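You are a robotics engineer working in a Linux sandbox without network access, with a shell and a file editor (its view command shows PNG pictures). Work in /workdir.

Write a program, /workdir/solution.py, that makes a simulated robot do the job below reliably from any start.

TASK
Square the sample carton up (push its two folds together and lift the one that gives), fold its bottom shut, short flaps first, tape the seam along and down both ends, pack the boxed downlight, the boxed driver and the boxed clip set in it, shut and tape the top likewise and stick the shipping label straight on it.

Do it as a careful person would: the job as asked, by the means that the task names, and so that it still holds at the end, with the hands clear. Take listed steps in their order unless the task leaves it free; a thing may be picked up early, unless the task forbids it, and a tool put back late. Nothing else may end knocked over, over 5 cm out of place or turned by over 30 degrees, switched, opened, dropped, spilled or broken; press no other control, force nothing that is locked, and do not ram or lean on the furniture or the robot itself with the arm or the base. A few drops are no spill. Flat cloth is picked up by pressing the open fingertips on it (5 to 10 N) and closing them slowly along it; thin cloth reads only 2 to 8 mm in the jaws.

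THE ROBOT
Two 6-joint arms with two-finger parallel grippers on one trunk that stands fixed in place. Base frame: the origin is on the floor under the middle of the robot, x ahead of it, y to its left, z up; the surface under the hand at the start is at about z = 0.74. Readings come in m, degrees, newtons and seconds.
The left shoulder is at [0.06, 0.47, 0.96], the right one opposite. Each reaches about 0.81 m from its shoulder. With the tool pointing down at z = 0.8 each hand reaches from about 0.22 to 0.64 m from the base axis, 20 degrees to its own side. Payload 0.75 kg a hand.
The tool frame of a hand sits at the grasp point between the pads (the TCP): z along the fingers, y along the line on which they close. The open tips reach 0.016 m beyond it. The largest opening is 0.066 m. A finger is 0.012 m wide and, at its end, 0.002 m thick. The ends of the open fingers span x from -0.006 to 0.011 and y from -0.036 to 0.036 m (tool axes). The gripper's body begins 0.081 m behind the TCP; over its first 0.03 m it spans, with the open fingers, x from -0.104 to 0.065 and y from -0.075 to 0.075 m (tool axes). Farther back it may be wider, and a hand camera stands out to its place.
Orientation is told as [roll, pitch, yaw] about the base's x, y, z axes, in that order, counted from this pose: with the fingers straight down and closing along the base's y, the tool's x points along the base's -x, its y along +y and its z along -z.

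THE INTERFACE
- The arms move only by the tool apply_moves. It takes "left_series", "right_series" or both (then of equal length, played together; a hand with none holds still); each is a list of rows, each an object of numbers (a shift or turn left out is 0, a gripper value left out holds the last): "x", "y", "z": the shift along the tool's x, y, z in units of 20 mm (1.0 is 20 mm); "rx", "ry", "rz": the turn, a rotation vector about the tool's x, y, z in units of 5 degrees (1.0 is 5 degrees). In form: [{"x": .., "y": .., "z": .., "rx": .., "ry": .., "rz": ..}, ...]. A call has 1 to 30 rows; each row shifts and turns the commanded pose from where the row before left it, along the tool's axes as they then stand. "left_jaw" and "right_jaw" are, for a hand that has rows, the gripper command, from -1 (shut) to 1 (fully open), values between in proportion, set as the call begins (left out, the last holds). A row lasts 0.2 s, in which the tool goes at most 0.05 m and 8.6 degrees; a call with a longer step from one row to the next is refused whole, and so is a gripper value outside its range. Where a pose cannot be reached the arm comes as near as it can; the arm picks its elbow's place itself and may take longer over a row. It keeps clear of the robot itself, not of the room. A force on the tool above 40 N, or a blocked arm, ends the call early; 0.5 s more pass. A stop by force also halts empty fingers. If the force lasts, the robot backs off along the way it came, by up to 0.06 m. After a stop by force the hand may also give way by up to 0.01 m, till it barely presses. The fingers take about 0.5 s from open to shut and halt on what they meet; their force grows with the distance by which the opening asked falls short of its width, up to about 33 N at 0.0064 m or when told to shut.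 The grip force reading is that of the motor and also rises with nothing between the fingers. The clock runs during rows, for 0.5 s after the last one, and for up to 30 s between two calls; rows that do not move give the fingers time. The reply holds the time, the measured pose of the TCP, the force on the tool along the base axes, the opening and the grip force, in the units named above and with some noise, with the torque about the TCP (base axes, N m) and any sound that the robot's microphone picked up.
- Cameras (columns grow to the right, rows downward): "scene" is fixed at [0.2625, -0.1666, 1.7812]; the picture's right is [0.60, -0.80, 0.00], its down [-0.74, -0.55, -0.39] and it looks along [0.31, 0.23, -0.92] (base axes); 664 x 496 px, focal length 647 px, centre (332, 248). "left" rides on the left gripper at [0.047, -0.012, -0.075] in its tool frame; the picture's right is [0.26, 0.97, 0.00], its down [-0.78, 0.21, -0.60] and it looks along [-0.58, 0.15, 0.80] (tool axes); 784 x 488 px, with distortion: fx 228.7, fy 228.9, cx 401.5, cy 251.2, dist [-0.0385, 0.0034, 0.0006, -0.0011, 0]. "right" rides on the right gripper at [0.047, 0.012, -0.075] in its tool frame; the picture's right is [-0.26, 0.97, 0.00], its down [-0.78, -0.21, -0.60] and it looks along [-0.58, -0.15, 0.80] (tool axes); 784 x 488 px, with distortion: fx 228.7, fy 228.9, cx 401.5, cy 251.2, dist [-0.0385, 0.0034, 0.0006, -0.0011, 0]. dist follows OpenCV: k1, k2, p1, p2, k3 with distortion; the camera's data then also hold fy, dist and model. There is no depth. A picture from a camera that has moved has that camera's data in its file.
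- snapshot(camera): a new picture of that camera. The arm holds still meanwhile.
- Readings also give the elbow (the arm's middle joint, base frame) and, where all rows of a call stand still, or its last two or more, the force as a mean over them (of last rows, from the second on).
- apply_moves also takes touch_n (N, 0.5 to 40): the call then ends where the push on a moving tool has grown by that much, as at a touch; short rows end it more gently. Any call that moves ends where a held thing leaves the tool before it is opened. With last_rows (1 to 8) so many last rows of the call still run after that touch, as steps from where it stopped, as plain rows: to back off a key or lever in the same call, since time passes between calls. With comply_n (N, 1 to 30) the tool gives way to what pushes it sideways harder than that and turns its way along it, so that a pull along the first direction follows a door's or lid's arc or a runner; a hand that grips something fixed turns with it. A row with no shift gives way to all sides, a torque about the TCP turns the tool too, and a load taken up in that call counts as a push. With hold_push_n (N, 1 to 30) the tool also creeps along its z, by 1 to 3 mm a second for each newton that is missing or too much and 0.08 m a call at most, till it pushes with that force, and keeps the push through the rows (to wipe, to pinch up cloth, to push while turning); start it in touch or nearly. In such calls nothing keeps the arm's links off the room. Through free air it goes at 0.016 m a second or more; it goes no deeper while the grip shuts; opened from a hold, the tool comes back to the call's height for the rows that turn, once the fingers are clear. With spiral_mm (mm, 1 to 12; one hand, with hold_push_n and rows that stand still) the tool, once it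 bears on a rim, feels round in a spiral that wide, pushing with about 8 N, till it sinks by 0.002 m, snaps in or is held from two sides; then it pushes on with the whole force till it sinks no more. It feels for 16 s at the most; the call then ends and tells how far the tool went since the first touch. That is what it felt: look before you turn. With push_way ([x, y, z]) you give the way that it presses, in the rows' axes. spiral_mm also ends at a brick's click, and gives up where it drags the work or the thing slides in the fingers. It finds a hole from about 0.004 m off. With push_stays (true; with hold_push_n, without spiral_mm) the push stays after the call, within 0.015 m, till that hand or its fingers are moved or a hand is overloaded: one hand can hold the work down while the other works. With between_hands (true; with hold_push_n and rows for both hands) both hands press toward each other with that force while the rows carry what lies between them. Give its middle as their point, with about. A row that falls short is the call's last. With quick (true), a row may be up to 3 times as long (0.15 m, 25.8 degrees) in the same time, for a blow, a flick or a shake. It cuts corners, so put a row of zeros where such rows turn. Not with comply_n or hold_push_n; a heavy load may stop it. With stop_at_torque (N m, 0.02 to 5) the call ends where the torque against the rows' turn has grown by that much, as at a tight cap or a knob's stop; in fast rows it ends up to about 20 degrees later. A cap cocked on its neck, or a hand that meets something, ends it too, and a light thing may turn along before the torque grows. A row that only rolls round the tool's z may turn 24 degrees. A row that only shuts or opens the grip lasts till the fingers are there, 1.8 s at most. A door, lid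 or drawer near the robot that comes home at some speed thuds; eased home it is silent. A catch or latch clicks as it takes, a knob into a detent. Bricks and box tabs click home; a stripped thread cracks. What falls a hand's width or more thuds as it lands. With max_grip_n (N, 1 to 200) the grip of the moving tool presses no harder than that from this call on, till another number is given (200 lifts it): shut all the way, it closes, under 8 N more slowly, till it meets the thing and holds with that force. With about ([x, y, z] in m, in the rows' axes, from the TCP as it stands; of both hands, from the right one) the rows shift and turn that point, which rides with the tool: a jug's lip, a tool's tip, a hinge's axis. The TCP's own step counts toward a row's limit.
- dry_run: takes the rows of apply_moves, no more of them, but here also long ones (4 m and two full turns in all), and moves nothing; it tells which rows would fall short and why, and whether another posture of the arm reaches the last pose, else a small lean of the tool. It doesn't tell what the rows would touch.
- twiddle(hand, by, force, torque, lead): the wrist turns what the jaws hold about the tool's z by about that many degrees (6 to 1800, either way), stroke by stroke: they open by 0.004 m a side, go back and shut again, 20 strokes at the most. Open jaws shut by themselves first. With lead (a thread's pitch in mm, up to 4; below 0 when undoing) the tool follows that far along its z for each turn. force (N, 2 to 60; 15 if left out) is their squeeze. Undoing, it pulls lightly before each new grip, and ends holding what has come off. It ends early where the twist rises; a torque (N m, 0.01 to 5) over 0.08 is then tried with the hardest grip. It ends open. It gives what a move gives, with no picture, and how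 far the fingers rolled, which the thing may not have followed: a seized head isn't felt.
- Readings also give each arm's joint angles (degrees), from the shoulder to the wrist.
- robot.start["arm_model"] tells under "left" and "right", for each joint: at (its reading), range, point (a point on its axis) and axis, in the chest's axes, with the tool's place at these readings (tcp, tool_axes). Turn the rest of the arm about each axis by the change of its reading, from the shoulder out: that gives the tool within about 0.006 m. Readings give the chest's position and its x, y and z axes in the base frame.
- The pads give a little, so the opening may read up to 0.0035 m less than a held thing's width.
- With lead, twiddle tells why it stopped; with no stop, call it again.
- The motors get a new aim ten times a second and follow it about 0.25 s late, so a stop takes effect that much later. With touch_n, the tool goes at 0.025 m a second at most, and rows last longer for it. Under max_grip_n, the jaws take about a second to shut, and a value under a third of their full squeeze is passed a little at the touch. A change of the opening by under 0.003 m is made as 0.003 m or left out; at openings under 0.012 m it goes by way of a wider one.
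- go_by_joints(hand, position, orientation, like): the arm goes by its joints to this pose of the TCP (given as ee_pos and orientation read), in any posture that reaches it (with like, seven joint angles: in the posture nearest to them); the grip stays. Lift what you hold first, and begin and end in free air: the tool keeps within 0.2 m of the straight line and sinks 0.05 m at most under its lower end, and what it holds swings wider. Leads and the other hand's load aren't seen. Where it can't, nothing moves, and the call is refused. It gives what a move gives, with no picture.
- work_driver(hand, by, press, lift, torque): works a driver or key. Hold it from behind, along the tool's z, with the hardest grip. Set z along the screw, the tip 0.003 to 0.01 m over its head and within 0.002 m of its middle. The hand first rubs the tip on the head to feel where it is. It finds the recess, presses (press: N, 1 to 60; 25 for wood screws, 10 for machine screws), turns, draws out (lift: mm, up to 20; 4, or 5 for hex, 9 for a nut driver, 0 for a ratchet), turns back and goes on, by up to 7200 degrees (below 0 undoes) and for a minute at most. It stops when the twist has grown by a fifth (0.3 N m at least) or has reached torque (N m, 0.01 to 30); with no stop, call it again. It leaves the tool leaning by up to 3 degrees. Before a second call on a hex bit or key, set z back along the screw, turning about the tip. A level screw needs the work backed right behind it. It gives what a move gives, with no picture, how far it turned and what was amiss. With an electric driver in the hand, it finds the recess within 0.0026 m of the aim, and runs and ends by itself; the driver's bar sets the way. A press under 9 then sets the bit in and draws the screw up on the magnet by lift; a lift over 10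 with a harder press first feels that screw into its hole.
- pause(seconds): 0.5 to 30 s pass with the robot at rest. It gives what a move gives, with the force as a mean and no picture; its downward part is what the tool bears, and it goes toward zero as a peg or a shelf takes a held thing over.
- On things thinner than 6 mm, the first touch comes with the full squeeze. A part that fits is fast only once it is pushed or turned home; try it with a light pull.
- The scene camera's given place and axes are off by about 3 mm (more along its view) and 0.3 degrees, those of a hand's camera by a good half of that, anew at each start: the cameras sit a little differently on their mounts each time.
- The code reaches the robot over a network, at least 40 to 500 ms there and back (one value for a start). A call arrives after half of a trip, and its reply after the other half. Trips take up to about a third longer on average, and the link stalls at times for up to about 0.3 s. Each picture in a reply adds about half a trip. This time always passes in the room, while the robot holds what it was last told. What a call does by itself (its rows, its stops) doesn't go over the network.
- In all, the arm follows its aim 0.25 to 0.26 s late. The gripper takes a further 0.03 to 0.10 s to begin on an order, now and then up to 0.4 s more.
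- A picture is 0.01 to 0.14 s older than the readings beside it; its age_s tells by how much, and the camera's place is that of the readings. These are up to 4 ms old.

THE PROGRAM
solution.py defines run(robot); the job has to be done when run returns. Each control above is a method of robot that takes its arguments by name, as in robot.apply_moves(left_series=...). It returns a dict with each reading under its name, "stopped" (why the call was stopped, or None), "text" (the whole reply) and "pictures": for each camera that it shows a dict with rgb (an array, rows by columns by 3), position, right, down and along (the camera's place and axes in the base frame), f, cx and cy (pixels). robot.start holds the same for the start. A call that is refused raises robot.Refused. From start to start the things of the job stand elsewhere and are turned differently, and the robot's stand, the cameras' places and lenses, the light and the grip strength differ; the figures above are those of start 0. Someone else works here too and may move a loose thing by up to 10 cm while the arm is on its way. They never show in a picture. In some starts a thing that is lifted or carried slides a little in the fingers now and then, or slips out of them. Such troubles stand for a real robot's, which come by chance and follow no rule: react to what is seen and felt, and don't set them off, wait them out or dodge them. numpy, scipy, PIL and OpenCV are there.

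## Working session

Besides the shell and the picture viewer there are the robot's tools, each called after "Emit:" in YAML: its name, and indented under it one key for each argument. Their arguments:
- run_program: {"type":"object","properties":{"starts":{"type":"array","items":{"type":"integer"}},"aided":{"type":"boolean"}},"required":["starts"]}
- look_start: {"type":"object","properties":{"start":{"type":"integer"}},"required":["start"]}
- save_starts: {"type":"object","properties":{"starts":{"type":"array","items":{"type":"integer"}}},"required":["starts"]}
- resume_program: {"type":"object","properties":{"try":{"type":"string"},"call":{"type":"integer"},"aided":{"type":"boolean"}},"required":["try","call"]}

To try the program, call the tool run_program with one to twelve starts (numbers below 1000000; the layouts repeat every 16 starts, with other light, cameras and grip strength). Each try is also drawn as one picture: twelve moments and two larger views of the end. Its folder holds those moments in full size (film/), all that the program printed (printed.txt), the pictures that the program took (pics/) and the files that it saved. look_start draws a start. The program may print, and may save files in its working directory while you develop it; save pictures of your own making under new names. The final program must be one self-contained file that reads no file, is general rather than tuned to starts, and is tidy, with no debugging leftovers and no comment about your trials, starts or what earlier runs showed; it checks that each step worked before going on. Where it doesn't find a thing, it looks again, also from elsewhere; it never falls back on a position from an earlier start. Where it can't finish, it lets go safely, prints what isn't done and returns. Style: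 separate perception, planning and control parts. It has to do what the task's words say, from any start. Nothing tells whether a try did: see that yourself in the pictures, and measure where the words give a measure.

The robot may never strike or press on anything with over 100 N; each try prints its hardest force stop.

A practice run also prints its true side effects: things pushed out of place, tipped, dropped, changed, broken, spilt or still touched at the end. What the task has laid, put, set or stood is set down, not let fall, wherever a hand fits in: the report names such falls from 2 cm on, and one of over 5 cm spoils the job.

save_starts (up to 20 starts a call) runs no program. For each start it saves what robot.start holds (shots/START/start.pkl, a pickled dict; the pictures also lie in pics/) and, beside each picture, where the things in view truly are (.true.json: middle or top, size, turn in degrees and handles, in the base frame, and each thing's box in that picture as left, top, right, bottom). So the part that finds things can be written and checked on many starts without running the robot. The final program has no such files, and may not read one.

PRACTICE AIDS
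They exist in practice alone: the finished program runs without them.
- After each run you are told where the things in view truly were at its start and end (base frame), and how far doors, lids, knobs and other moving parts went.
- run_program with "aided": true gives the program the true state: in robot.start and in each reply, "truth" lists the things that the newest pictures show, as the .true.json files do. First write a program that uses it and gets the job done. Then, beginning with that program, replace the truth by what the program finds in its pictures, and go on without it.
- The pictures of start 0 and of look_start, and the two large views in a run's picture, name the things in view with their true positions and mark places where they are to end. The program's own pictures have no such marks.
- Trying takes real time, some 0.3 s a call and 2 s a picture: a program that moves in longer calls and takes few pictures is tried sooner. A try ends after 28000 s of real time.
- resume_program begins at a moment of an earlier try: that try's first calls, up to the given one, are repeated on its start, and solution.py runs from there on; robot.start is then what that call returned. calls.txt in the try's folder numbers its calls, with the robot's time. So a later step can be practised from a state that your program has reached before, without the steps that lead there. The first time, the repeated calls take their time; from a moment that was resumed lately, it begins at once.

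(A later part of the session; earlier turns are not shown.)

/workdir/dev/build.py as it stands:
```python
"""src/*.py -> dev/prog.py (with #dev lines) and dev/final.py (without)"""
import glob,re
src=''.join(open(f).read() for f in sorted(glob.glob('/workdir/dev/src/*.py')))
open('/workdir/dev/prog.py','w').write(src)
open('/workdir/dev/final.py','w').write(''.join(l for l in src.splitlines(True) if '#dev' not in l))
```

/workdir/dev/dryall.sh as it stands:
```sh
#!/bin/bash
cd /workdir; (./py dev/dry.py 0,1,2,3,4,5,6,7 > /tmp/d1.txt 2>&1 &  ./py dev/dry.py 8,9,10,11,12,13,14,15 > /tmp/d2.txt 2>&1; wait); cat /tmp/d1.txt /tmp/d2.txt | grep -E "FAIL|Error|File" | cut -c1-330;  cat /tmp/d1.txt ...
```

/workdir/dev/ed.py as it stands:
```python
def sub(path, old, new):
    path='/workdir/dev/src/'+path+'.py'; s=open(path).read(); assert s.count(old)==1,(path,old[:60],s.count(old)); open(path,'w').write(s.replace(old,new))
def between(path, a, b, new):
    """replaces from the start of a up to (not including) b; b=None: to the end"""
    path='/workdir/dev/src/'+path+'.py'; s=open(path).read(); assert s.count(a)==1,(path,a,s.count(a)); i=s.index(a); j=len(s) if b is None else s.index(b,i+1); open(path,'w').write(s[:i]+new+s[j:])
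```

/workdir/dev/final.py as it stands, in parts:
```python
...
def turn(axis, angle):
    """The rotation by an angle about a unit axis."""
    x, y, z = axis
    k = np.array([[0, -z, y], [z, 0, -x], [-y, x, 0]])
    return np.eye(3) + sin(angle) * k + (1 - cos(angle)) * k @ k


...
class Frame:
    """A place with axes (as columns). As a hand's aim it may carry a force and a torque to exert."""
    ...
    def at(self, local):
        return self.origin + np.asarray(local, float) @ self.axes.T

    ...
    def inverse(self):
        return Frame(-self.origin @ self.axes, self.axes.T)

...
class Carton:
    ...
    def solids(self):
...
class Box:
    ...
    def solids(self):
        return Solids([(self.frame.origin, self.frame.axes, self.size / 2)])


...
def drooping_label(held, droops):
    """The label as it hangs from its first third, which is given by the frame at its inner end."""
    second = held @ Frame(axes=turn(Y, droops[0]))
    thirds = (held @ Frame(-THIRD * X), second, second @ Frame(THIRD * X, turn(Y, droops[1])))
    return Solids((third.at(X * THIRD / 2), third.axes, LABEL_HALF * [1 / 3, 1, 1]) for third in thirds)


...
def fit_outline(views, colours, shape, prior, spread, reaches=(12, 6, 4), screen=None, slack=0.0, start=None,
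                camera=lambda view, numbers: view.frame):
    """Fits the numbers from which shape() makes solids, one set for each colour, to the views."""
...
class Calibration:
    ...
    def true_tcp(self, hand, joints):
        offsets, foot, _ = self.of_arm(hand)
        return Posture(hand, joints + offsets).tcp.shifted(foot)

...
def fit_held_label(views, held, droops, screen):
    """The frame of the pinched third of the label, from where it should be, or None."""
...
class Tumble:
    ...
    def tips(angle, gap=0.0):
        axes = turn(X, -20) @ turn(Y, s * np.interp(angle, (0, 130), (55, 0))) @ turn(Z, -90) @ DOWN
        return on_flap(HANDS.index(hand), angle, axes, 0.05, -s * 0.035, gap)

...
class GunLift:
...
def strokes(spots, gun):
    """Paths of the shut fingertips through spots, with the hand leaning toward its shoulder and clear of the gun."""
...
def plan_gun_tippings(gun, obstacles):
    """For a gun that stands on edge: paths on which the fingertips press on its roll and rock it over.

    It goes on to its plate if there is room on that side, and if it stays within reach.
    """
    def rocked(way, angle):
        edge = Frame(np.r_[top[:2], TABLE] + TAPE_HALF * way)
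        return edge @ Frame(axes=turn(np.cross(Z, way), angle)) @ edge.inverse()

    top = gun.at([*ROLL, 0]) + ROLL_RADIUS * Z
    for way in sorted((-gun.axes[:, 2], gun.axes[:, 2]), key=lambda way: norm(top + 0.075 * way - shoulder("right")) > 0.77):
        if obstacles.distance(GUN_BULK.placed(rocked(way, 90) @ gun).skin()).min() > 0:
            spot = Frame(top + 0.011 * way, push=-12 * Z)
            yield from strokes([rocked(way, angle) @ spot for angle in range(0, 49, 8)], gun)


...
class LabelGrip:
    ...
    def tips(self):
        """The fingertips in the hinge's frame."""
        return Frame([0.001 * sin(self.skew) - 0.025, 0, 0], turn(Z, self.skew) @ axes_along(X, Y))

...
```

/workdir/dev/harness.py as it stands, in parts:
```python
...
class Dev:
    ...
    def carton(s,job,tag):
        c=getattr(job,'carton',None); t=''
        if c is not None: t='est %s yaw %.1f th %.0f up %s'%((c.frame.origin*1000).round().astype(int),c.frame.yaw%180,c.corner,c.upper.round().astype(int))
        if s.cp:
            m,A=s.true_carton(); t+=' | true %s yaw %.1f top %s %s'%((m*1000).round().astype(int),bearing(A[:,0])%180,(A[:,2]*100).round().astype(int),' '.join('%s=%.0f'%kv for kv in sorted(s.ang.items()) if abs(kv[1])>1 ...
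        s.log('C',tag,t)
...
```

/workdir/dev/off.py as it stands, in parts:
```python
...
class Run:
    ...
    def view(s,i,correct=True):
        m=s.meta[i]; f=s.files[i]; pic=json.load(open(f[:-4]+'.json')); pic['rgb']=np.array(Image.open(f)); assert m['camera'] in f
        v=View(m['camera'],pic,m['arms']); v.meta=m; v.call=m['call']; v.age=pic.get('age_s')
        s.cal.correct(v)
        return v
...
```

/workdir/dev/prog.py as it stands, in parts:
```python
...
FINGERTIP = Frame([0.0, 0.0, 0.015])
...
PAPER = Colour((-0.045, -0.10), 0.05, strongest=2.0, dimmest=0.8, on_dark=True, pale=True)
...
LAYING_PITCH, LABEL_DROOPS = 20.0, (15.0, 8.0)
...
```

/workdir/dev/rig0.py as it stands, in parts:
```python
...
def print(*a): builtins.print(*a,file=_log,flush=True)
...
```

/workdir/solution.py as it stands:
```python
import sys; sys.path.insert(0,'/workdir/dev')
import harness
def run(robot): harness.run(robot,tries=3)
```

```bash
cd /workdir; cat > dev/t_label.py <<'E'
from off import *
import re, multiprocessing as mp
class D:
    def log(s,*a): pass
def one(d):
    prog.DEV=D()
    try: r=Run(d)
    except Exception: return ''
    c=[int(l.split('/')[0]) for l in open(d+'/log.txt') if 'held label' in l]
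    if not c: return ''
    V=[r.view(i) for i,m in enumerate(r.meta) if c[-1]-3<=m['call']<=c[-1]]
    held=r.cal.true_tcp('right',V[-1].arms['right'][0])@FINGERTIP@r.job.label_grip.tips.inverse(); screen=r.job.carton.solids(); out=[]
    for off in (0,4,-8):
        h=held@Frame(axes=turn(Z,-off))
        def f(yaw,sp): return fit_outline(V,[PAPER],lambda v:[drooping_label(h@Frame([*v[:2],0],turn(Z,v[2])),v[3:])],[0,0,yaw,*LABEL_DROOPS],[0.005,0.005,sp,3,3],screen=screen)
        a=f(0,0.3); b=max((f(y,6) for y in (0,12,-12)),key=lambda f:f.merit)
        out.append('%d: fix %.1f m%.0f free %.1f m%.0f d%.1f'%(off,a.numbers[2],a.merit,b.numbers[2],b.merit,b.doubt[2]))
    return d[-11:]+' '+' | '.join(out)
if __name__=='__main__':
    for o in mp.Pool(2).map(one,sorted(d for p in sys.argv[1:] for d in glob.glob('/workdir/runs/%s*'%p)),1): print(o)
E
./py dev/t_label.py 103 099_start14 099_start21 099_start1
```

```text
/099_start1 0: fix -0.0 m-4 free -10.4 m1 d5.3 | 4: fix 0.0 m1 free 1.4 m1 d5.3 | -8: fix -0.0 m-2 free -10.6 m1 d5.3
099_start14 0: fix -0.0 m20 free -1.8 m18 d1.3 | 4: fix 0.1 m19 free 3.8 m20 d1.5 | -8: fix -0.0 m12 free -8.2 m20 d1.5
099_start14 0: fix -0.0 m20 free -1.8 m18 d1.3 | 4: fix 0.1 m19 free 3.8 m20 d1.5 | -8: fix -0.0 m12 free -8.2 m20 d1.5
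099_start15 0: fix 0.0 m38 free 0.1 m38 d0.5 | 4: fix 0.2 m26 free 4.1 m38 d0.5 | -8: fix -0.1 m12 free -7.8 m38 d0.5

099_start21 0: fix 0.0 m-1 free 12.8 m-0 d5.6 | 4: fix 0.0 m1 free -10.0 m-0 d5.3 | -8: fix 0.0 m-2 free -10.9 m-1 d5.0
103_start34 0: fix 0.1 m39 free 0.7 m39 d0.6 | 4: fix 0.1 m24 free 4.6 m39 d0.6 | -8: fix -0.1 m11 free -7.1 m39 d0.6
103_start36 0: fix -0.1 m39 free -0.1 m39 d0.5 | 4: fix 0.2 m30 free 3.5 m38 d0.5 | -8: fix -0.1 m8 free -8.3 m38 d0.5
103_start37 0: fix 0.1 m32 free 0.6 m33 d0.7 | 4: fix 0.1 m26 free 4.5 m33 d0.7 | -8: fix -0.1 m15 free -7.1 m33 d0.8
103_start40 0: fix -0.1 m29 free -0.3 m30 d0.7 | 4: fix 0.1 m28 free 3.3 m29 d0.8 | -8: fix -0.1 m11 free -8.5 m29 d0.8
103_start46 0: fix -0.0 m28 free -0.4 m29 d0.8 | 4: fix 0.1 m28 free 3.9 m28 d0.8 | -8: fix -0.0 m12 free -7.7 m28 d0.8
103_start48 0: fix 0.0 m32 free 0.0 m32 d0.5 | 4: fix 0.2 m26 free 4.0 m32 d0.5 | -8: fix -0.1 m10 free -7.5 m35 d0.6
103_start50 0: fix 0.1 m31 free 0.6 m31 d0.7 | 4: fix 0.1 m22 free 4.5 m31 d0.7 | -8: fix -0.1 m8 free -7.2 m31 d0.7
103_start51 0: fix 0.0 m31 free 0.3 m31 d0.7 | 4: fix 0.1 m24 free 4.3 m31 d0.7 | -8: fix -0.1 m14 free -7.4 m31 d0.7
103_start52 0: fix -0.1 m39 free -0.4 m39 d0.5 | 4: fix 0.2 m26 free 3.6 m39 d0.5 | -8: fix -0.1 m8 free -8.2 m39 d0.5
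103_start53 0: fix 0.1 m36 free 0.5 m36 d0.6 | 4: fix 0.1 m26 free 4.2 m37 d0.6 | -8: fix -0.1 m14 free -7.4 m36 d0.6
103_start54 0: fix 0.0 m31 free 0.6 m32 d0.7 | 4: fix 0.1 m22 free 4.5 m32 d0.7 | -8: fix -0.1 m9 free -7.5 m32 d0.7
103_start55 0: fix 0.0 m21 free -1.5 m23 d2.2 | 4: fix 0.0 m20 free 4.6 m21 d1.8 | -8: fix -0.0 m18 free -7.4 m21 d1.8
```

```bash
cd /workdir; cat > /tmp/e.py <<'E'
from ed import *
between('30_perception','def fit_held_label','    DEV.log("   held label"','''def fit_held_label(views, held, droops, screen):
    """The frame of the pinched third of the label, from where it should be, or None.

    It counts as having turned in the fingers only if that fits clearly better.
    """
    def slid(numbers):
        return held @ Frame([*numbers[:2], 0], turn(Z, numbers[2]))

    fits = [fit_outline(views, [PAPER], lambda v: [drooping_label(slid(v), v[3:])], [0, 0, yaw, *droops],
                        [0.005, 0.005, play, 3, 3], screen=screen) for yaw, play in ((0, 0.5), (0, 6), (12, 6), (-12, 6))]
    fit = max(fits, key=lambda fit: fit.merit + 4 * (fit is fits[0]))
''')
E
./py /tmp/e.py; python3 dev/build.py; dev/dryall.sh 2>&1 | tail -20; echo; c(){ awk -F/ -v a=$2 -v b=$3 '$1>=a && $1<=b' runs/103_start$1/log.txt | grep -v TEXT | sed 's/  */ /g' | cut -c1-200; echo; }; c 48 870 990
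```

```text
B near (pick_box) 30 x6;B near (set_down) 31 x4;G left (tape_top) 10 x32;hands (dab) 9 x16;hands (fold_short_flaps) 2 x32;hands (press) 4 x32;l carton (put_in) -2 x48;l downlight (overbend) 6 x2;l downlight (tumble) 5 x1;l fixt (bend_far_flap) 8 x14;l fixt (pick_box) 5 x4;l joint (pick_box) 4 x1;l joint (press_label) 4 x1;l joint (set_down) 4 x1;r carton (lay_label) -1 x16;r fixt (lay_label) 8 x6;r joint (pick_box) 3 x1;r sing (tape_top) 6 x3;
870/1811 G back true [-71 167 58] est [-69 168 56] aim [-70 167 57] turn [-0.1 0.4 0.5] F [-1 -1 -6] tw 0.16 op 21.8 box [418 -39 792] 150 q [ 27 -13 136 -46 -43 18]
870/1811 lay 7.746150135677254
874/1818 in hand [ 7. 0.2 2.2 1.8 -1.9 -3. ] 133 189
874/1818 tracked [ 6.9 0.5 1.8 2.5 -1.7 -2.9 -0.3 1.5 0.5 0.5 1. -0.3] 133 187
875/1818 G back true [-391 221 55] est [-390 223 53] aim [-387 218 53] turn [-0.1 0.3 -0.2] F [ 4 1 -4] tw 0.35 op 21.8 box [418 -39 792] 150 q [-11 22 96 -93 -83 12]
875/1818 lay 7.7424755560784035
876/1822 HEARD thud
876/1822 STOPPED stopped in row 5 (right hand): the held thing left the tool; the commanded pose is now the measured one
876/1822 TROUBLE Trouble a move was stopped: stopped in row 5 (right hand): the held thing left the tool; the commanded pose is now the measured one return_gun:2869 put_gun_back:2889 move:2171 play:21
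876/1822 r [ 520 -342 960] miss [0 0 0 0 0 0] F [-1 1 -1] op 0 q [ -10 31 93 -107 -85 0] |
884/1835 C seen 173/195 doubt 0.3 [162, 133, 159, 132, 162] [(-68, 83), (-117, 118), (-174, 188), (0, 0)] est [421 -37 794] yaw 150.1 th 88 up [90 90 90 90] | true [418 -39 792] yaw 150.0 top [ 0 0 10
887/1835 T est [ 742. -474. 785.] -23 red tape gun [ 579 -393 1034] yaw -22.0 tilt 85
887/1835 MOVE GUN 0 9 [ 778.8 -477.6 852.6] [ 0.8 -0. -0.6]
893/1876 T est [ 743. -473. 785.] -22 red tape gun [ 739 -477 786] yaw -23.0 tilt 90
901/1897 T slid red tape gun [ 805 -456 786] yaw -14.0 tilt 90
901/1897 r [ 821 -454 853] miss [ 7 -58 28 0 -2 -4] F [-4 -2 18] op 0 q [ 3 62 42 -19 21 22] |
908/1906 T est [ 790. -433. 785.] -12 red tape gun [ 805 -456 786] yaw -14.0 tilt 90
908/1906 MOVE GUN 0 9 [ 822.3 -450.7 852.6] [ 0.8 0. -0.6]
914/1926 T est [ 790. -432. 785.] -12 red tape gun [ 788 -436 786] yaw -12.0 tilt 90
916/1937 SETTLE right 0.012 [ 1.7 -1. 6. ] [ 8.6 1. -2. ]
922/1947 T slid red tape gun [ 803 -457 767] yaw 13.0 tilt 176
922/1947 r [ 798 -479 806] miss [ -6 59 -19 1 2 4] F [0 1 2] op 0 q [ -3 62 50 25 19 -28] |
929/1956 T est [ 805. -451. 767.] 13 red tape gun [ 803 -457 767] yaw 13.0 tilt 176
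929/1956 MOVE GUN 200 13 [ 757.8 -445.5 755. ] [ 0.6 0.1 -0.8]
935/1971 T est [ 809. -451. 767.] 13 red tape gun [ 803 -456 767] yaw 13.0 tilt 176
945/1996 T slid red tape gun [ 502 -359 767] yaw 99.0 tilt 176
945/1996 r [ 496 -406 756] miss [ 2 -4 1 0 0 -1] F [ 5 -1 0] op 22 q [ -9 44 91 42 68 -132] |
953/2008 T est [ 504. -355. 767.] 98 red tape gun [ 502 -359 767] yaw 99.0 tilt 176
953/2008 MOVE GUN 200 13 [ 500.6 -441.8 755. ] [ 0.1 -0.3 -0.9]
959/2048 T est [ 504. -358. 767.] 99 red tape gun [ 501 -359 767] yaw 99.0 tilt 176
968/2075 T slid red tape gun [ 500 -355 768] yaw -175.0 tilt 178
968/2075 r [ 590 -362 761] miss [ 2 2 6 0 -1 0] F [-5 -1 4] op 22 q [ 12 39 91 -5 31 -168] |
975/2084 T est [ 505. -354. 767.] -175 red tape gun [ 501 -356 767] yaw -175.0 tilt 176
975/2084 MOVE GUN 12 12 [ 634.6 -359.1 747.5] [ 0.3 0. -1. ]
981/2102 T est [ 505. -353. 767.] -176 red tape gun [ 501 -356 767] yaw -175.0 tilt 176
989/2139 T slid red tape gun [ 510 -359 773] yaw 3.0 tilt 6
989/2139 r [ 385 -381 761] miss [ 4 -1 5 0 0 -1] F [-5 -2 13] op 22 q [ 15 21 124 0 37 12] |
```

```bash
cd /workdir; cat > /tmp/e.py <<'E'
from ed import *
sub('47_plan_tape','''            spot = Frame(top + 0.011 * way, push=-12 * Z)
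            yield from strokes([rocked(way, angle) @ spot for angle in range(0, 49, 8)], gun)''','''            yield from strokes([Frame(rocked(way, angle).at(top + 0.011 * way), push=(angle / 5 - 12) * Z)
                                for angle in range(0, 49, 8)], gun)''')
E
./py /tmp/e.py; python3 dev/build.py; timeout 300 ./py dev/t_slide.py 0; cp dev/exp/drops.py solution.py; sed -n '/^def run/,$p' dev/harness.py
```

```text
0 [ 499. -357.    5.] tip-+drag+slide+flip(2) tip++slide(1) tip++drag+slide(2) x tip++slide(1) tip-+drag+slide+flip(2) tip++slide(1)
def run(robot,until=None,extra=None,skip=False,tries=3,steps=99):
    dev=prog.DEV=Dev(); t0=time.time(); wrapped=Robot(robot,dev)
    if robot.start.get('truth'): dev.merge(robot.start['truth'])
    if robot.start['time_s']>0: job,index=dev.resume(robot.start); job.rig.robot=wrapped; job.__dict__.setdefault('gun_start',job.gun_home or job.scene.gun)
    else: job,index=Job(wrapped),0
    first=index
    try:
        while not skip and index<min(first+steps,len(job.steps())):
            words,step=job.steps()[index]; dev.index=index
            if until and until in words: break
            job.persist(step,tries=tries); index+=1
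            dev.mark(job,index,job.steps()[index][0] if index<len(job.steps()) else 'end')
        if extra: extra(job,dev,lambda name:dev.mark(job,index,name))
    except Exception: dev.log('EXC',traceback.format_exc().splitlines()[-1])
    job.rig.robot=None
    pickle.dump(dict(job=job,views=dev.views,moves=dev.moves,asks=dev.asks),open('dev.pkl','wb'))
    dev.log('END real %.0f s cpu %.0f s'%(time.time()-t0,time.process_time()))
```

Emit:
run_program:
  starts: [12,3,6,9,10,2,5,8]
  aided: true

```text
start 12: the program ran to its end; ended at 276 s after 141 calls; force stops 0; side effects: none; picture: runs/104_start12/film.png
truly, at the start (base frame, m): sample carton middle [0.427, -0.102, 0.742], turned -88.0 degrees; boxed downlight middle [0.651, 0.137, 0.761], turned 67.0 degrees; sample carton inside top [0.382, -0.104, 0.828], turned -88.0 degrees; boxed driver middle [0.413, 0.124, 0.756], turned 97.0 degrees; boxed clip set middle [0.547, 0.334, 0.755], turned 90.0 degrees; shipping label middle [0.713, -0.28, 0.815], turned -70.0 degrees; sample carton left bottom flap middle [0.336, -0.07, 0.749], turned to 0.0 degrees (shut 90.0, open 0.0); sample carton front bottom flap middle [0.333, -0.106, 0.742], turned to 0.0 degrees (shut 90.0, open 0.0); sample carton left wall middle [0.425, -0.067, 0.749], turned to 2.0 degrees (shut 90.0, open 0.0); sample carton back bottom flap middle [0.339, -0.275, 0.752], turned to 0.0 degrees (shut 90.0, open 0.0); sample carton back wall middle [0.433, -0.272, 0.752], turned to 178.0 degrees (shut 90.0, open 0.0); sample carton left top flap middle [0.515, -0.064, 0.749], turned to 0.0 degrees (shut 90.0, open 0.0); sample carton front top flap middle [0.521, -0.099, 0.742], turned to 0.0 degrees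 (shut 90.0, open 0.0); sample carton back top flap middle [0.527, -0.269, 0.752], turned to 0.0 degrees (shut 90.0, open 0.0)
truly, at the end (base frame, m): sample carton middle [0.427, -0.102, 0.742], turned -88.0 degrees; boxed downlight middle [0.651, 0.137, 0.761], turned 67.0 degrees; sample carton inside top [0.382, -0.104, 0.828], turned -88.0 degrees; boxed driver middle [0.413, 0.124, 0.756], turned 97.0 degrees; boxed clip set middle [0.547, 0.334, 0.755], turned 90.0 degrees; shipping label middle [0.713, -0.28, 0.815], turned -70.0 degrees; sample carton right bottom flap middle [0.344, -0.31, 0.745], turned to -0.0 degrees (shut 90.0, open 0.0); sample carton back bottom flap middle [0.339, -0.275, 0.752], turned to 0.0 degrees (shut 90.0, open 0.0)
truly, parts that move: sample carton left bottom flap turns from 90 (shut) to 0 (open) degrees: 0 at the start, 0 to 0 on the way, 0 at the end; sample carton front bottom flap turns from 90 (shut) to 0 (open) degrees: 0 at the start, 0 to 0 on the way, 0 at the end; sample carton left wall turns from 90 (shut) to 0 (open) degrees: 2 at the start, 2 to 2 on the way, 2 at the end; sample carton back bottom flap turns from 90 (shut) to 0 (open) degrees: 0 at the start, 0 to 0 on the way, 0 at the end; sample carton back wall turns from 90 (shut) to 0 (open) degrees: 178 at the start, 178 to 178 on the way, 178 at the end; sample carton left top flap turns from 90 (shut) to 0 (open) degrees: 0 at the start, 0 to 0 on the way, 0 at the end; sample carton front top flap turns from 90 (shut) to 0 (open) degrees: 0 at the start, 0 to 0 on the way, 0 at the end; sample carton back top flap turns from 90 (shut) to 0 (open) degrees: 0 at the start, 0 to 0 on the way, 0 at the end
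Trouble: the tape gun lies so that it cannot be taken
Trouble: the tape gun lies so that it cannot be taken

start 3: the program ran to its end; ended at 665 s after 293 calls; force stops 0; side effects: none; picture: runs/104_start3/film.png
truly, at the start (base frame, m): sample carton middle [0.375, -0.019, 0.742], turned -90.0 degrees; boxed downlight middle [0.511, 0.307, 0.761], turned -18.0 degrees; sample carton inside top [0.33, -0.019, 0.828], turned -90.0 degrees; boxed driver middle [0.406, 0.17, 0.756], turned 120.0 degrees; boxed clip set middle [0.256, 0.273, 0.755], turned -83.0 degrees; shipping label middle [0.61, -0.304, 0.815], turned -90.0 degrees; sample carton back wall middle [0.375, -0.189, 0.752], turned to 178.0 degrees (shut 90.0, open 0.0); sample carton back bottom flap middle [0.281, -0.189, 0.752], turned to 0.0 degrees (shut 90.0, open 0.0); sample carton front bottom flap middle [0.281, -0.019, 0.742], turned to 0.0 degrees (shut 90.0, open 0.0); sample carton left wall middle [0.375, 0.016, 0.749], turned to 2.0 degrees (shut 90.0, open 0.0); sample carton left bottom flap middle [0.285, 0.016, 0.749], turned to 0.0 degrees (shut 90.0, open 0.0); sample carton back top flap middle [0.469, -0.189, 0.752], turned to 0.0 degrees (shut 90.0, open 0.0); sample carton front top flap middle [0.469, -0.019, 0.742], turned to 0.0 degrees (shut 90.0, open 0.0); sample carton left top flap middle [0.465, 0.016, 0.749], turned to 0.0 degrees (shut 90.0, open 0.0); red tape gun middle [0.399, -0.457, 0.769], turned 5.0 degrees; label feeder middle [0.636, -0.304, 0.777], turned -90.0 degrees
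truly, at the end (base frame, m): boxed downlight middle [0.511, 0.307, 0.761], turned -18.0 degrees; sample carton inside top [0.33, -0.019, 0.828], turned -90.0 degrees; boxed driver middle [0.406, 0.17, 0.756], turned 120.0 degrees; boxed clip set middle [0.256, 0.273, 0.755], turned -83.0 degrees; shipping label middle [0.61, -0.304, 0.815], turned -90.0 degrees
truly, parts that move: sample carton back wall turns from 90 (shut) to 0 (open) degrees: 178 at the start, 178 to 178 on the way, 178 at the end; sample carton back bottom flap turns from 90 (shut) to 0 (open) degrees: 0 at the start, 0 to 0 on the way, 0 at the end; sample carton front bottom flap turns from 90 (shut) to 0 (open) degrees: 0 at the start, 0 to 0 on the way, 0 at the end; sample carton left wall turns from 90 (shut) to 0 (open) degrees: 2 at the start, 2 to 2 on the way, 2 at the end; sample carton left bottom flap turns from 90 (shut) to 0 (open) degrees: 0 at the start, 0 to 0 on the way, 0 at the end; sample carton back top flap turns from 90 (shut) to 0 (open) degrees: 0 at the start, 0 to 0 on the way, 0 at the end; sample carton front top flap turns from 90 (shut) to 0 (open) degrees: 0 at the start, 0 to 0 on the way, 0 at the end; sample carton left top flap turns from 90 (shut) to 0 (open) degrees: 0 at the start, 0 to 0 on the way, 0 at the end
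Trouble: the tape gun is not to be seen
Trouble: the tape gun is not to be seen

start 6: the program ran to its end; ended at 457 s after 186 calls; force stops 0; side effects: none; picture: runs/104_start6/film.png
truly, at the start (base frame, m): sample carton middle [0.425, -0.069, 0.742], turned -90.0 degrees; boxed downlight middle [0.558, 0.236, 0.761], turned 100.0 degrees; sample carton inside top [0.38, -0.069, 0.828], turned -90.0 degrees; boxed driver middle [0.455, 0.196, 0.756], turned -94.0 degrees; boxed clip set middle [0.348, 0.267, 0.755], turned -172.0 degrees; shipping label middle [0.66, -0.354, 0.815], turned -90.0 degrees; sample carton back bottom flap middle [0.331, -0.239, 0.752], turned to 0.0 degrees (shut 90.0, open 0.0); sample carton front bottom flap middle [0.331, -0.069, 0.742], turned to 0.0 degrees (shut 90.0, open 0.0); sample carton left bottom flap middle [0.335, -0.034, 0.749], turned to 0.0 degrees (shut 90.0, open 0.0); sample carton back wall middle [0.425, -0.239, 0.752], turned to 178.0 degrees (shut 90.0, open 0.0); sample carton left wall middle [0.425, -0.034, 0.749], turned to 2.0 degrees (shut 90.0, open 0.0); sample carton back top flap middle [0.519, -0.239, 0.752], turned to 0.0 degrees (shut 90.0, open 0.0); sample carton front top flap middle [0.519, -0.069, 0.742], turned to 0.0 degrees (shut 90.0, open 0.0); sample carton left top flap middle [0.515, -0.034, 0.749], turned to 0.0 degrees (shut 90.0, open 0.0)
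truly, at the end (base frame, m): boxed downlight middle [0.558, 0.236, 0.761], turned 100.0 degrees; sample carton inside top [0.382, -0.067, 0.833], turned -91.0 degrees; boxed driver middle [0.455, 0.196, 0.756], turned -94.0 degrees; boxed clip set middle [0.348, 0.267, 0.755], turned -172.0 degrees; shipping label middle [0.66, -0.354, 0.815], turned -90.0 degrees
truly, parts that move: sample carton back bottom flap turns from 90 (shut) to 0 (open) degrees: 0 at the start, 0 to 0.1 on the way, 0.1 at the end; sample carton front bottom flap turns from 90 (shut) to 0 (open) degrees: 0 at the start, 0 to 0 on the way, -0 at the end; sample carton left bottom flap turns from 90 (shut) to 0 (open) degrees: 0 at the start, 0 to 0.2 on the way, 0.2 at the end; sample carton back wall turns from 90 (shut) to 0 (open) degrees: 178 at the start, 178 to 178 on the way, 178 at the end; sample carton left wall turns from 90 (shut) to 0 (open) degrees: 2 at the start, 2 to 2 on the way, 2 at the end; sample carton back top flap turns from 90 (shut) to 0 (open) degrees: 0 at the start, 0 to 0.4 on the way, 0.4 at the end; sample carton front top flap turns from 90 (shut) to 0 (open) degrees: 0 at the start, 0 to 0.3 on the way, 0.3 at the end; sample carton left top flap turns from 90 (shut) to 0 (open) degrees: 0 at the start, -0.3 to 0 on the way, -0.3 at the end
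Trouble: the tape gun is not to be seen
Trouble: the tape gun is not to be seen

start 9: the program ran to its end; ended at 419 s after 178 calls; force stops 0; side effects: none; picture: runs/104_start9/film.png
truly, at the start (base frame, m): sample carton middle [0.375, -0.019, 0.742], turned -90.0 degrees; boxed downlight middle [0.545, 0.195, 0.761], turned -158.0 degrees; sample carton inside top [0.33, -0.019, 0.828], turned -90.0 degrees; boxed driver middle [0.396, 0.333, 0.756], turned -171.0 degrees; boxed clip set middle [0.391, 0.218, 0.755], turned 64.0 degrees; shipping label middle [0.61, -0.304, 0.815], turned -90.0 degrees; sample carton back wall middle [0.375, -0.189, 0.752], turned to 178.0 degrees (shut 90.0, open 0.0); sample carton back bottom flap middle [0.281, -0.189, 0.752], turned to 0.0 degrees (shut 90.0, open 0.0); sample carton front bottom flap middle [0.281, -0.019, 0.742], turned to 0.0 degrees (shut 90.0, open 0.0); sample carton left wall middle [0.375, 0.016, 0.749], turned to 2.0 degrees (shut 90.0, open 0.0); sample carton left bottom flap middle [0.285, 0.016, 0.749], turned to 0.0 degrees (shut 90.0, open 0.0); sample carton back top flap middle [0.469, -0.189, 0.752], turned to 0.0 degrees (shut 90.0, open 0.0); sample carton front top flap middle [0.469, -0.019, 0.742], turned to 0.0 degrees (shut 90.0, open 0.0); sample carton left top flap middle [0.465, 0.016, 0.749], turned to 0.0 degrees (shut 90.0, open 0.0); leaflet middle [0.764, 0.056, 0.873], turned -90.0 degrees; label feeder middle [0.636, -0.304, 0.777], turned -90.0 degrees
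truly, at the end (base frame, m): boxed downlight middle [0.545, 0.195, 0.761], turned -158.0 degrees; sample carton inside top [0.326, -0.018, 0.829], turned -90.0 degrees; boxed driver middle [0.396, 0.333, 0.756], turned -171.0 degrees; boxed clip set middle [0.391, 0.218, 0.755], turned 64.0 degrees; shipping label middle [0.61, -0.304, 0.815], turned -90.0 degrees
truly, parts that move: sample carton back wall turns from 90 (shut) to 0 (open) degrees: 178 at the start, 178 to 178 on the way, 178 at the end; sample carton back bottom flap turns from 90 (shut) to 0 (open) degrees: 0 at the start, 0 to 0 on the way, 0 at the end; sample carton front bottom flap turns from 90 (shut) to 0 (open) degrees: 0 at the start, 0 to 0.1 on the way, 0.1 at the end; sample carton left wall turns from 90 (shut) to 0 (open) degrees: 2 at the start, 2 to 2 on the way, 2 at the end; sample carton left bottom flap turns from 90 (shut) to 0 (open) degrees: 0 at the start, 0 to 0 on the way, 0 at the end; sample carton back top flap turns from 90 (shut) to 0 (open) degrees: 0 at the start, 0 to 0.7 on the way, 0.7 at the end; sample carton front top flap turns from 90 (shut) to 0 (open) degrees: 0 at the start, 0 to 0.3 on the way, 0.3 at the end; sample carton left top flap turns from 90 (shut) to 0 (open) degrees: 0 at the start, 0 to 0 on the way, 0 at the end
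Trouble: the tape gun is not to be seen
Trouble: the tape gun is not to be seen

start 10: the program ran to its end; ended at 607 s after 211 calls; force stops 0; side effects: none; picture: runs/104_start10/film.png
truly, at the start (base frame, m): sample carton middle [0.474, -0.017, 0.742], turned -97.0 degrees; boxed downlight middle [0.457, 0.318, 0.761], turned -152.0 degrees; sample carton inside top [0.43, -0.012, 0.828], turned -97.0 degrees; boxed driver middle [0.287, 0.178, 0.756], turned -74.0 degrees; boxed clip set middle [0.296, 0.343, 0.755], turned 62.0 degrees; shipping label middle [0.635, -0.247, 0.815], turned -100.0 degrees; sample carton back bottom flap middle [0.361, -0.175, 0.752], turned to 0.0 degrees (shut 90.0, open 0.0); sample carton back wall middle [0.454, -0.186, 0.752], turned to 178.0 degrees (shut 90.0, open 0.0); sample carton front bottom flap middle [0.381, -0.006, 0.742], turned to 0.0 degrees (shut 90.0, open 0.0); sample carton left bottom flap middle [0.389, 0.028, 0.749], turned to 0.0 degrees (shut 90.0, open 0.0); sample carton left wall middle [0.478, 0.018, 0.749], turned to 2.0 degrees (shut 90.0, open 0.0); sample carton back top flap middle [0.547, -0.197, 0.752], turned to 0.0 degrees (shut 90.0, open 0.0); sample carton front top flap middle [0.567, -0.028, 0.742], turned to 0.0 degrees (shut 90.0, open 0.0); sample carton left top flap middle [0.567, 0.007, 0.749], turned to 0.0 degrees (shut 90.0, open 0.0); label feeder middle [0.661, -0.252, 0.777], turned -100.0 degrees
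truly, at the end (base frame, m): boxed downlight middle [0.457, 0.318, 0.761], turned -152.0 degrees; sample carton inside top [0.422, -0.01, 0.828], turned -95.0 degrees; boxed driver middle [0.287, 0.178, 0.756], turned -74.0 degrees; boxed clip set middle [0.296, 0.343, 0.755], turned 62.0 degrees; shipping label middle [0.635, -0.247, 0.815], turned -100.0 degrees
truly, parts that move: sample carton back bottom flap turns from 90 (shut) to 0 (open) degrees: 0 at the start, 0 to 0 on the way, 0 at the end; sample carton back wall turns from 90 (shut) to 0 (open) degrees: 178 at the start, 178 to 178 on the way, 178 at the end; sample carton front bottom flap turns from 90 (shut) to 0 (open) degrees: 0 at the start, 0 to 0.2 on the way, 0.2 at the end; sample carton left bottom flap turns from 90 (shut) to 0 (open) degrees: 0 at the start, 0 to 0.1 on the way, 0.1 at the end; sample carton left wall turns from 90 (shut) to 0 (open) degrees: 2 at the start, 2 to 2 on the way, 2 at the end; sample carton back top flap turns from 90 (shut) to 0 (open) degrees: 0 at the start, 0 to 0.4 on the way, 0.4 at the end; sample carton front top flap turns from 90 (shut) to 0 (open) degrees: 0 at the start, 0 to 0.1 on the way, 0.1 at the end; sample carton left top flap turns from 90 (shut) to 0 (open) degrees: 0 at the start, 0 to 0.4 on the way, 0.2 at the end
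Trouble: the tape gun is not to be seen
Trouble: the tape gun is not to be seen

start 2: the program ran to its end; ended at 516 s after 208 calls; force stops 0; side effects: none; picture: runs/104_start2/film.png
truly, at the start (base frame, m): sample carton middle [0.375, -0.019, 0.742], turned -90.0 degrees; boxed downlight middle [0.459, 0.278, 0.761], turned -105.0 degrees; sample carton inside top [0.33, -0.019, 0.828], turned -90.0 degrees; boxed driver middle [0.582, -0.021, 0.756], turned 45.0 degrees; boxed clip set middle [0.221, 0.209, 0.755], turned -92.0 degrees; shipping label middle [0.61, -0.304, 0.815], turned -90.0 degrees; sample carton left wall middle [0.375, 0.016, 0.749], turned to 2.0 degrees (shut 90.0, open 0.0); sample carton left top flap middle [0.465, 0.016, 0.749], turned to 0.0 degrees (shut 90.0, open 0.0); sample carton left bottom flap middle [0.285, 0.016, 0.749], turned to 0.0 degrees (shut 90.0, open 0.0); sample carton front top flap middle [0.469, -0.019, 0.742], turned to 0.0 degrees (shut 90.0, open 0.0); sample carton front bottom flap middle [0.281, -0.019, 0.742], turned to 0.0 degrees (shut 90.0, open 0.0); sample carton back bottom flap middle [0.281, -0.189, 0.752], turned to 0.0 degrees (shut 90.0, open 0.0); sample carton back wall middle [0.375, -0.189, 0.752], turned to 178.0 degrees (shut 90.0, open 0.0); sample carton back top flap middle [0.469, -0.189, 0.752], turned to 0.0 degrees (shut 90.0, open 0.0); leaflet middle [0.764, 0.056, 0.873], turned -90.0 degrees; red tape gun middle [0.399, -0.457, 0.769], turned 5.0 degrees
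truly, at the end (base frame, m): boxed downlight middle [0.459, 0.278, 0.761], turned -105.0 degrees; sample carton inside top [0.33, -0.019, 0.828], turned -90.0 degrees; boxed driver middle [0.582, -0.021, 0.756], turned 45.0 degrees; boxed clip set middle [0.221, 0.209, 0.755], turned -92.0 degrees; shipping label middle [0.61, -0.304, 0.815], turned -90.0 degrees
truly, parts that move: sample carton left wall turns from 90 (shut) to 0 (open) degrees: 2 at the start, 2 to 2 on the way, 2 at the end; sample carton left top flap turns from 90 (shut) to 0 (open) degrees: 0 at the start, 0 to 0 on the way, 0 at the end; sample carton left bottom flap turns from 90 (shut) to 0 (open) degrees: 0 at the start, 0 to 0 on the way, 0 at the end; sample carton front top flap turns from 90 (shut) to 0 (open) degrees: 0 at the start, 0 to 0 on the way, 0 at the end; sample carton front bottom flap turns from 90 (shut) to 0 (open) degrees: 0 at the start, 0 to 0 on the way, 0 at the end; sample carton back bottom flap turns from 90 (shut) to 0 (open) degrees: 0 at the start, 0 to 0 on the way, 0 at the end; sample carton back wall turns from 90 (shut) to 0 (open) degrees: 178 at the start, 178 to 178 on the way, 178 at the end; sample carton back top flap turns from 90 (shut) to 0 (open) degrees: 0 at the start, 0 to 0 on the way, 0 at the end
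Trouble: the tape gun is not to be seen
Trouble: the tape gun is not to be seen

start 5: the program ran to its end; ended at 455 s after 219 calls; force stops 0; side effects: none; picture: runs/104_start5/film.png
truly, at the start (base frame, m): sample carton middle [0.375, 0.131, 0.742], turned -90.0 degrees; boxed downlight middle [0.588, 0.186, 0.761], turned -106.0 degrees; sample carton inside top [0.33, 0.131, 0.828], turned -90.0 degrees; boxed driver middle [0.493, 0.364, 0.756], turned 97.0 degrees; boxed clip set middle [0.281, 0.358, 0.755], turned -4.0 degrees; shipping label middle [0.61, -0.154, 0.815], turned -90.0 degrees; sample carton back wall middle [0.375, -0.039, 0.752], turned to 178.0 degrees (shut 90.0, open 0.0); sample carton back bottom flap middle [0.281, -0.039, 0.752], turned to 0.0 degrees (shut 90.0, open 0.0); sample carton back top flap middle [0.469, -0.039, 0.752], turned to 0.0 degrees (shut 90.0, open 0.0); sample carton front bottom flap middle [0.281, 0.131, 0.742], turned to 0.0 degrees (shut 90.0, open 0.0); sample carton left wall middle [0.375, 0.166, 0.749], turned to 2.0 degrees (shut 90.0, open 0.0); sample carton left bottom flap middle [0.285, 0.166, 0.749], turned to 0.0 degrees (shut 90.0, open 0.0); sample carton front top flap middle [0.469, 0.131, 0.742], turned to 0.0 degrees (shut 90.0, open 0.0); sample carton left top flap middle [0.465, 0.166, 0.749], turned to 0.0 degrees (shut 90.0, open 0.0); red tape gun middle [0.399, -0.307, 0.769], turned 5.0 degrees; label feeder middle [0.636, -0.154, 0.777], turned -90.0 degrees
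truly, at the end (base frame, m): sample carton middle [0.374, 0.134, 0.742], turned -90.0 degrees; boxed downlight middle [0.588, 0.186, 0.761], turned -106.0 degrees; sample carton inside top [0.329, 0.134, 0.829], turned -90.0 degrees; boxed driver middle [0.493, 0.364, 0.756], turned 97.0 degrees; boxed clip set middle [0.281, 0.358, 0.755], turned -4.0 degrees; shipping label middle [0.61, -0.154, 0.815], turned -90.0 degrees
truly, parts that move: sample carton back wall turns from 90 (shut) to 0 (open) degrees: 178 at the start, 178 to 178 on the way, 178 at the end; sample carton back bottom flap turns from 90 (shut) to 0 (open) degrees: 0 at the start, 0 to 0.4 on the way, 0.4 at the end; sample carton back top flap turns from 90 (shut) to 0 (open) degrees: 0 at the start, 0 to 0.4 on the way, 0.4 at the end; sample carton front bottom flap turns from 90 (shut) to 0 (open) degrees: 0 at the start, 0 to 0 on the way, 0 at the end; sample carton left wall turns from 90 (shut) to 0 (open) degrees: 2 at the start, 2 to 2 on the way, 2 at the end; sample carton left bottom flap turns from 90 (shut) to 0 (open) degrees: 0 at the start, 0 to 0 on the way, 0 at the end; sample carton front top flap turns from 90 (shut) to 0 (open) degrees: 0 at the start, 0 to 0 on the way, 0 at the end; sample carton left top flap turns from 90 (shut) to 0 (open) degrees: 0 at the start, 0 to 0 on the way, 0 at the end
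Trouble: the tape gun lies so that it cannot be taken
Trouble: the tape gun lies so that it cannot be taken

start 8: the program ran to its end; ended at 839 s after 410 calls; force stops 0; side effects: none; picture: runs/104_start8/film.png
truly, at the start (base frame, m): sample carton middle [0.391, -0.049, 0.742], turned -79.0 degrees; boxed downlight middle [0.553, 0.284, 0.761], turned 2.0 degrees; sample carton inside top [0.347, -0.058, 0.828], turned -79.0 degrees; boxed driver middle [0.575, 0.043, 0.756], turned -52.0 degrees; boxed clip set middle [0.278, 0.346, 0.755], turned -19.0 degrees; shipping label middle [0.628, -0.265, 0.815], turned -97.0 degrees; sample carton back wall middle [0.423, -0.216, 0.752], turned to 178.0 degrees (shut 90.0, open 0.0); sample carton back bottom flap middle [0.33, -0.234, 0.752], turned to 0.0 degrees (shut 90.0, open 0.0); sample carton back top flap middle [0.515, -0.199, 0.752], turned to 0.0 degrees (shut 90.0, open 0.0); sample carton front bottom flap middle [0.299, -0.067, 0.742], turned to 0.0 degrees (shut 90.0, open 0.0); sample carton left wall middle [0.385, -0.015, 0.749], turned to 2.0 degrees (shut 90.0, open 0.0); sample carton left bottom flap middle [0.296, -0.032, 0.749], turned to 0.0 degrees (shut 90.0, open 0.0); sample carton front top flap middle [0.483, -0.032, 0.742], turned to 0.0 degrees (shut 90.0, open 0.0); sample carton left top flap middle [0.473, 0.002, 0.749], turned to 0.0 degrees (shut 90.0, open 0.0); label feeder middle [0.653, -0.268, 0.777], turned -97.0 degrees; red tape gun middle [0.489, -0.484, 0.769], turned -8.0 degrees
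truly, at the end (base frame, m): sample carton middle [0.391, -0.049, 0.742], turned -79.0 degrees; boxed downlight middle [0.553, 0.284, 0.761], turned 2.0 degrees; sample carton inside top [0.347, -0.058, 0.828], turned -79.0 degrees; boxed driver middle [0.575, 0.043, 0.756], turned -52.0 degrees; boxed clip set middle [0.278, 0.346, 0.755], turned -19.0 degrees; shipping label middle [0.628, -0.265, 0.815], turned -97.0 degrees
truly, parts that move: sample carton back wall turns from 90 (shut) to 0 (open) degrees: 178 at the start, 178 to 178 on the way, 178 at the end; sample carton back bottom flap turns from 90 (shut) to 0 (open) degrees: 0 at the start, 0 to 0 on the way, 0 at the end; sample carton back top flap turns from 90 (shut) to 0 (open) degrees: 0 at the start, 0 to 0 on the way, 0 at the end; sample carton front bottom flap turns from 90 (shut) to 0 (open) degrees: 0 at the start, 0 to 0 on the way, 0 at the end; sample carton left wall turns from 90 (shut) to 0 (open) degrees: 2 at the start, 2 to 2 on the way, 2 at the end; sample carton left bottom flap turns from 90 (shut) to 0 (open) degrees: 0 at the start, 0 to 0 on the way, 0 at the end; sample carton front top flap turns from 90 (shut) to 0 (open) degrees: 0 at the start, 0 to 0 on the way, 0 at the end; sample carton left top flap turns from 90 (shut) to 0 (open) degrees: 0 at the start, 0 to 0 on the way, 0 at the end
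```

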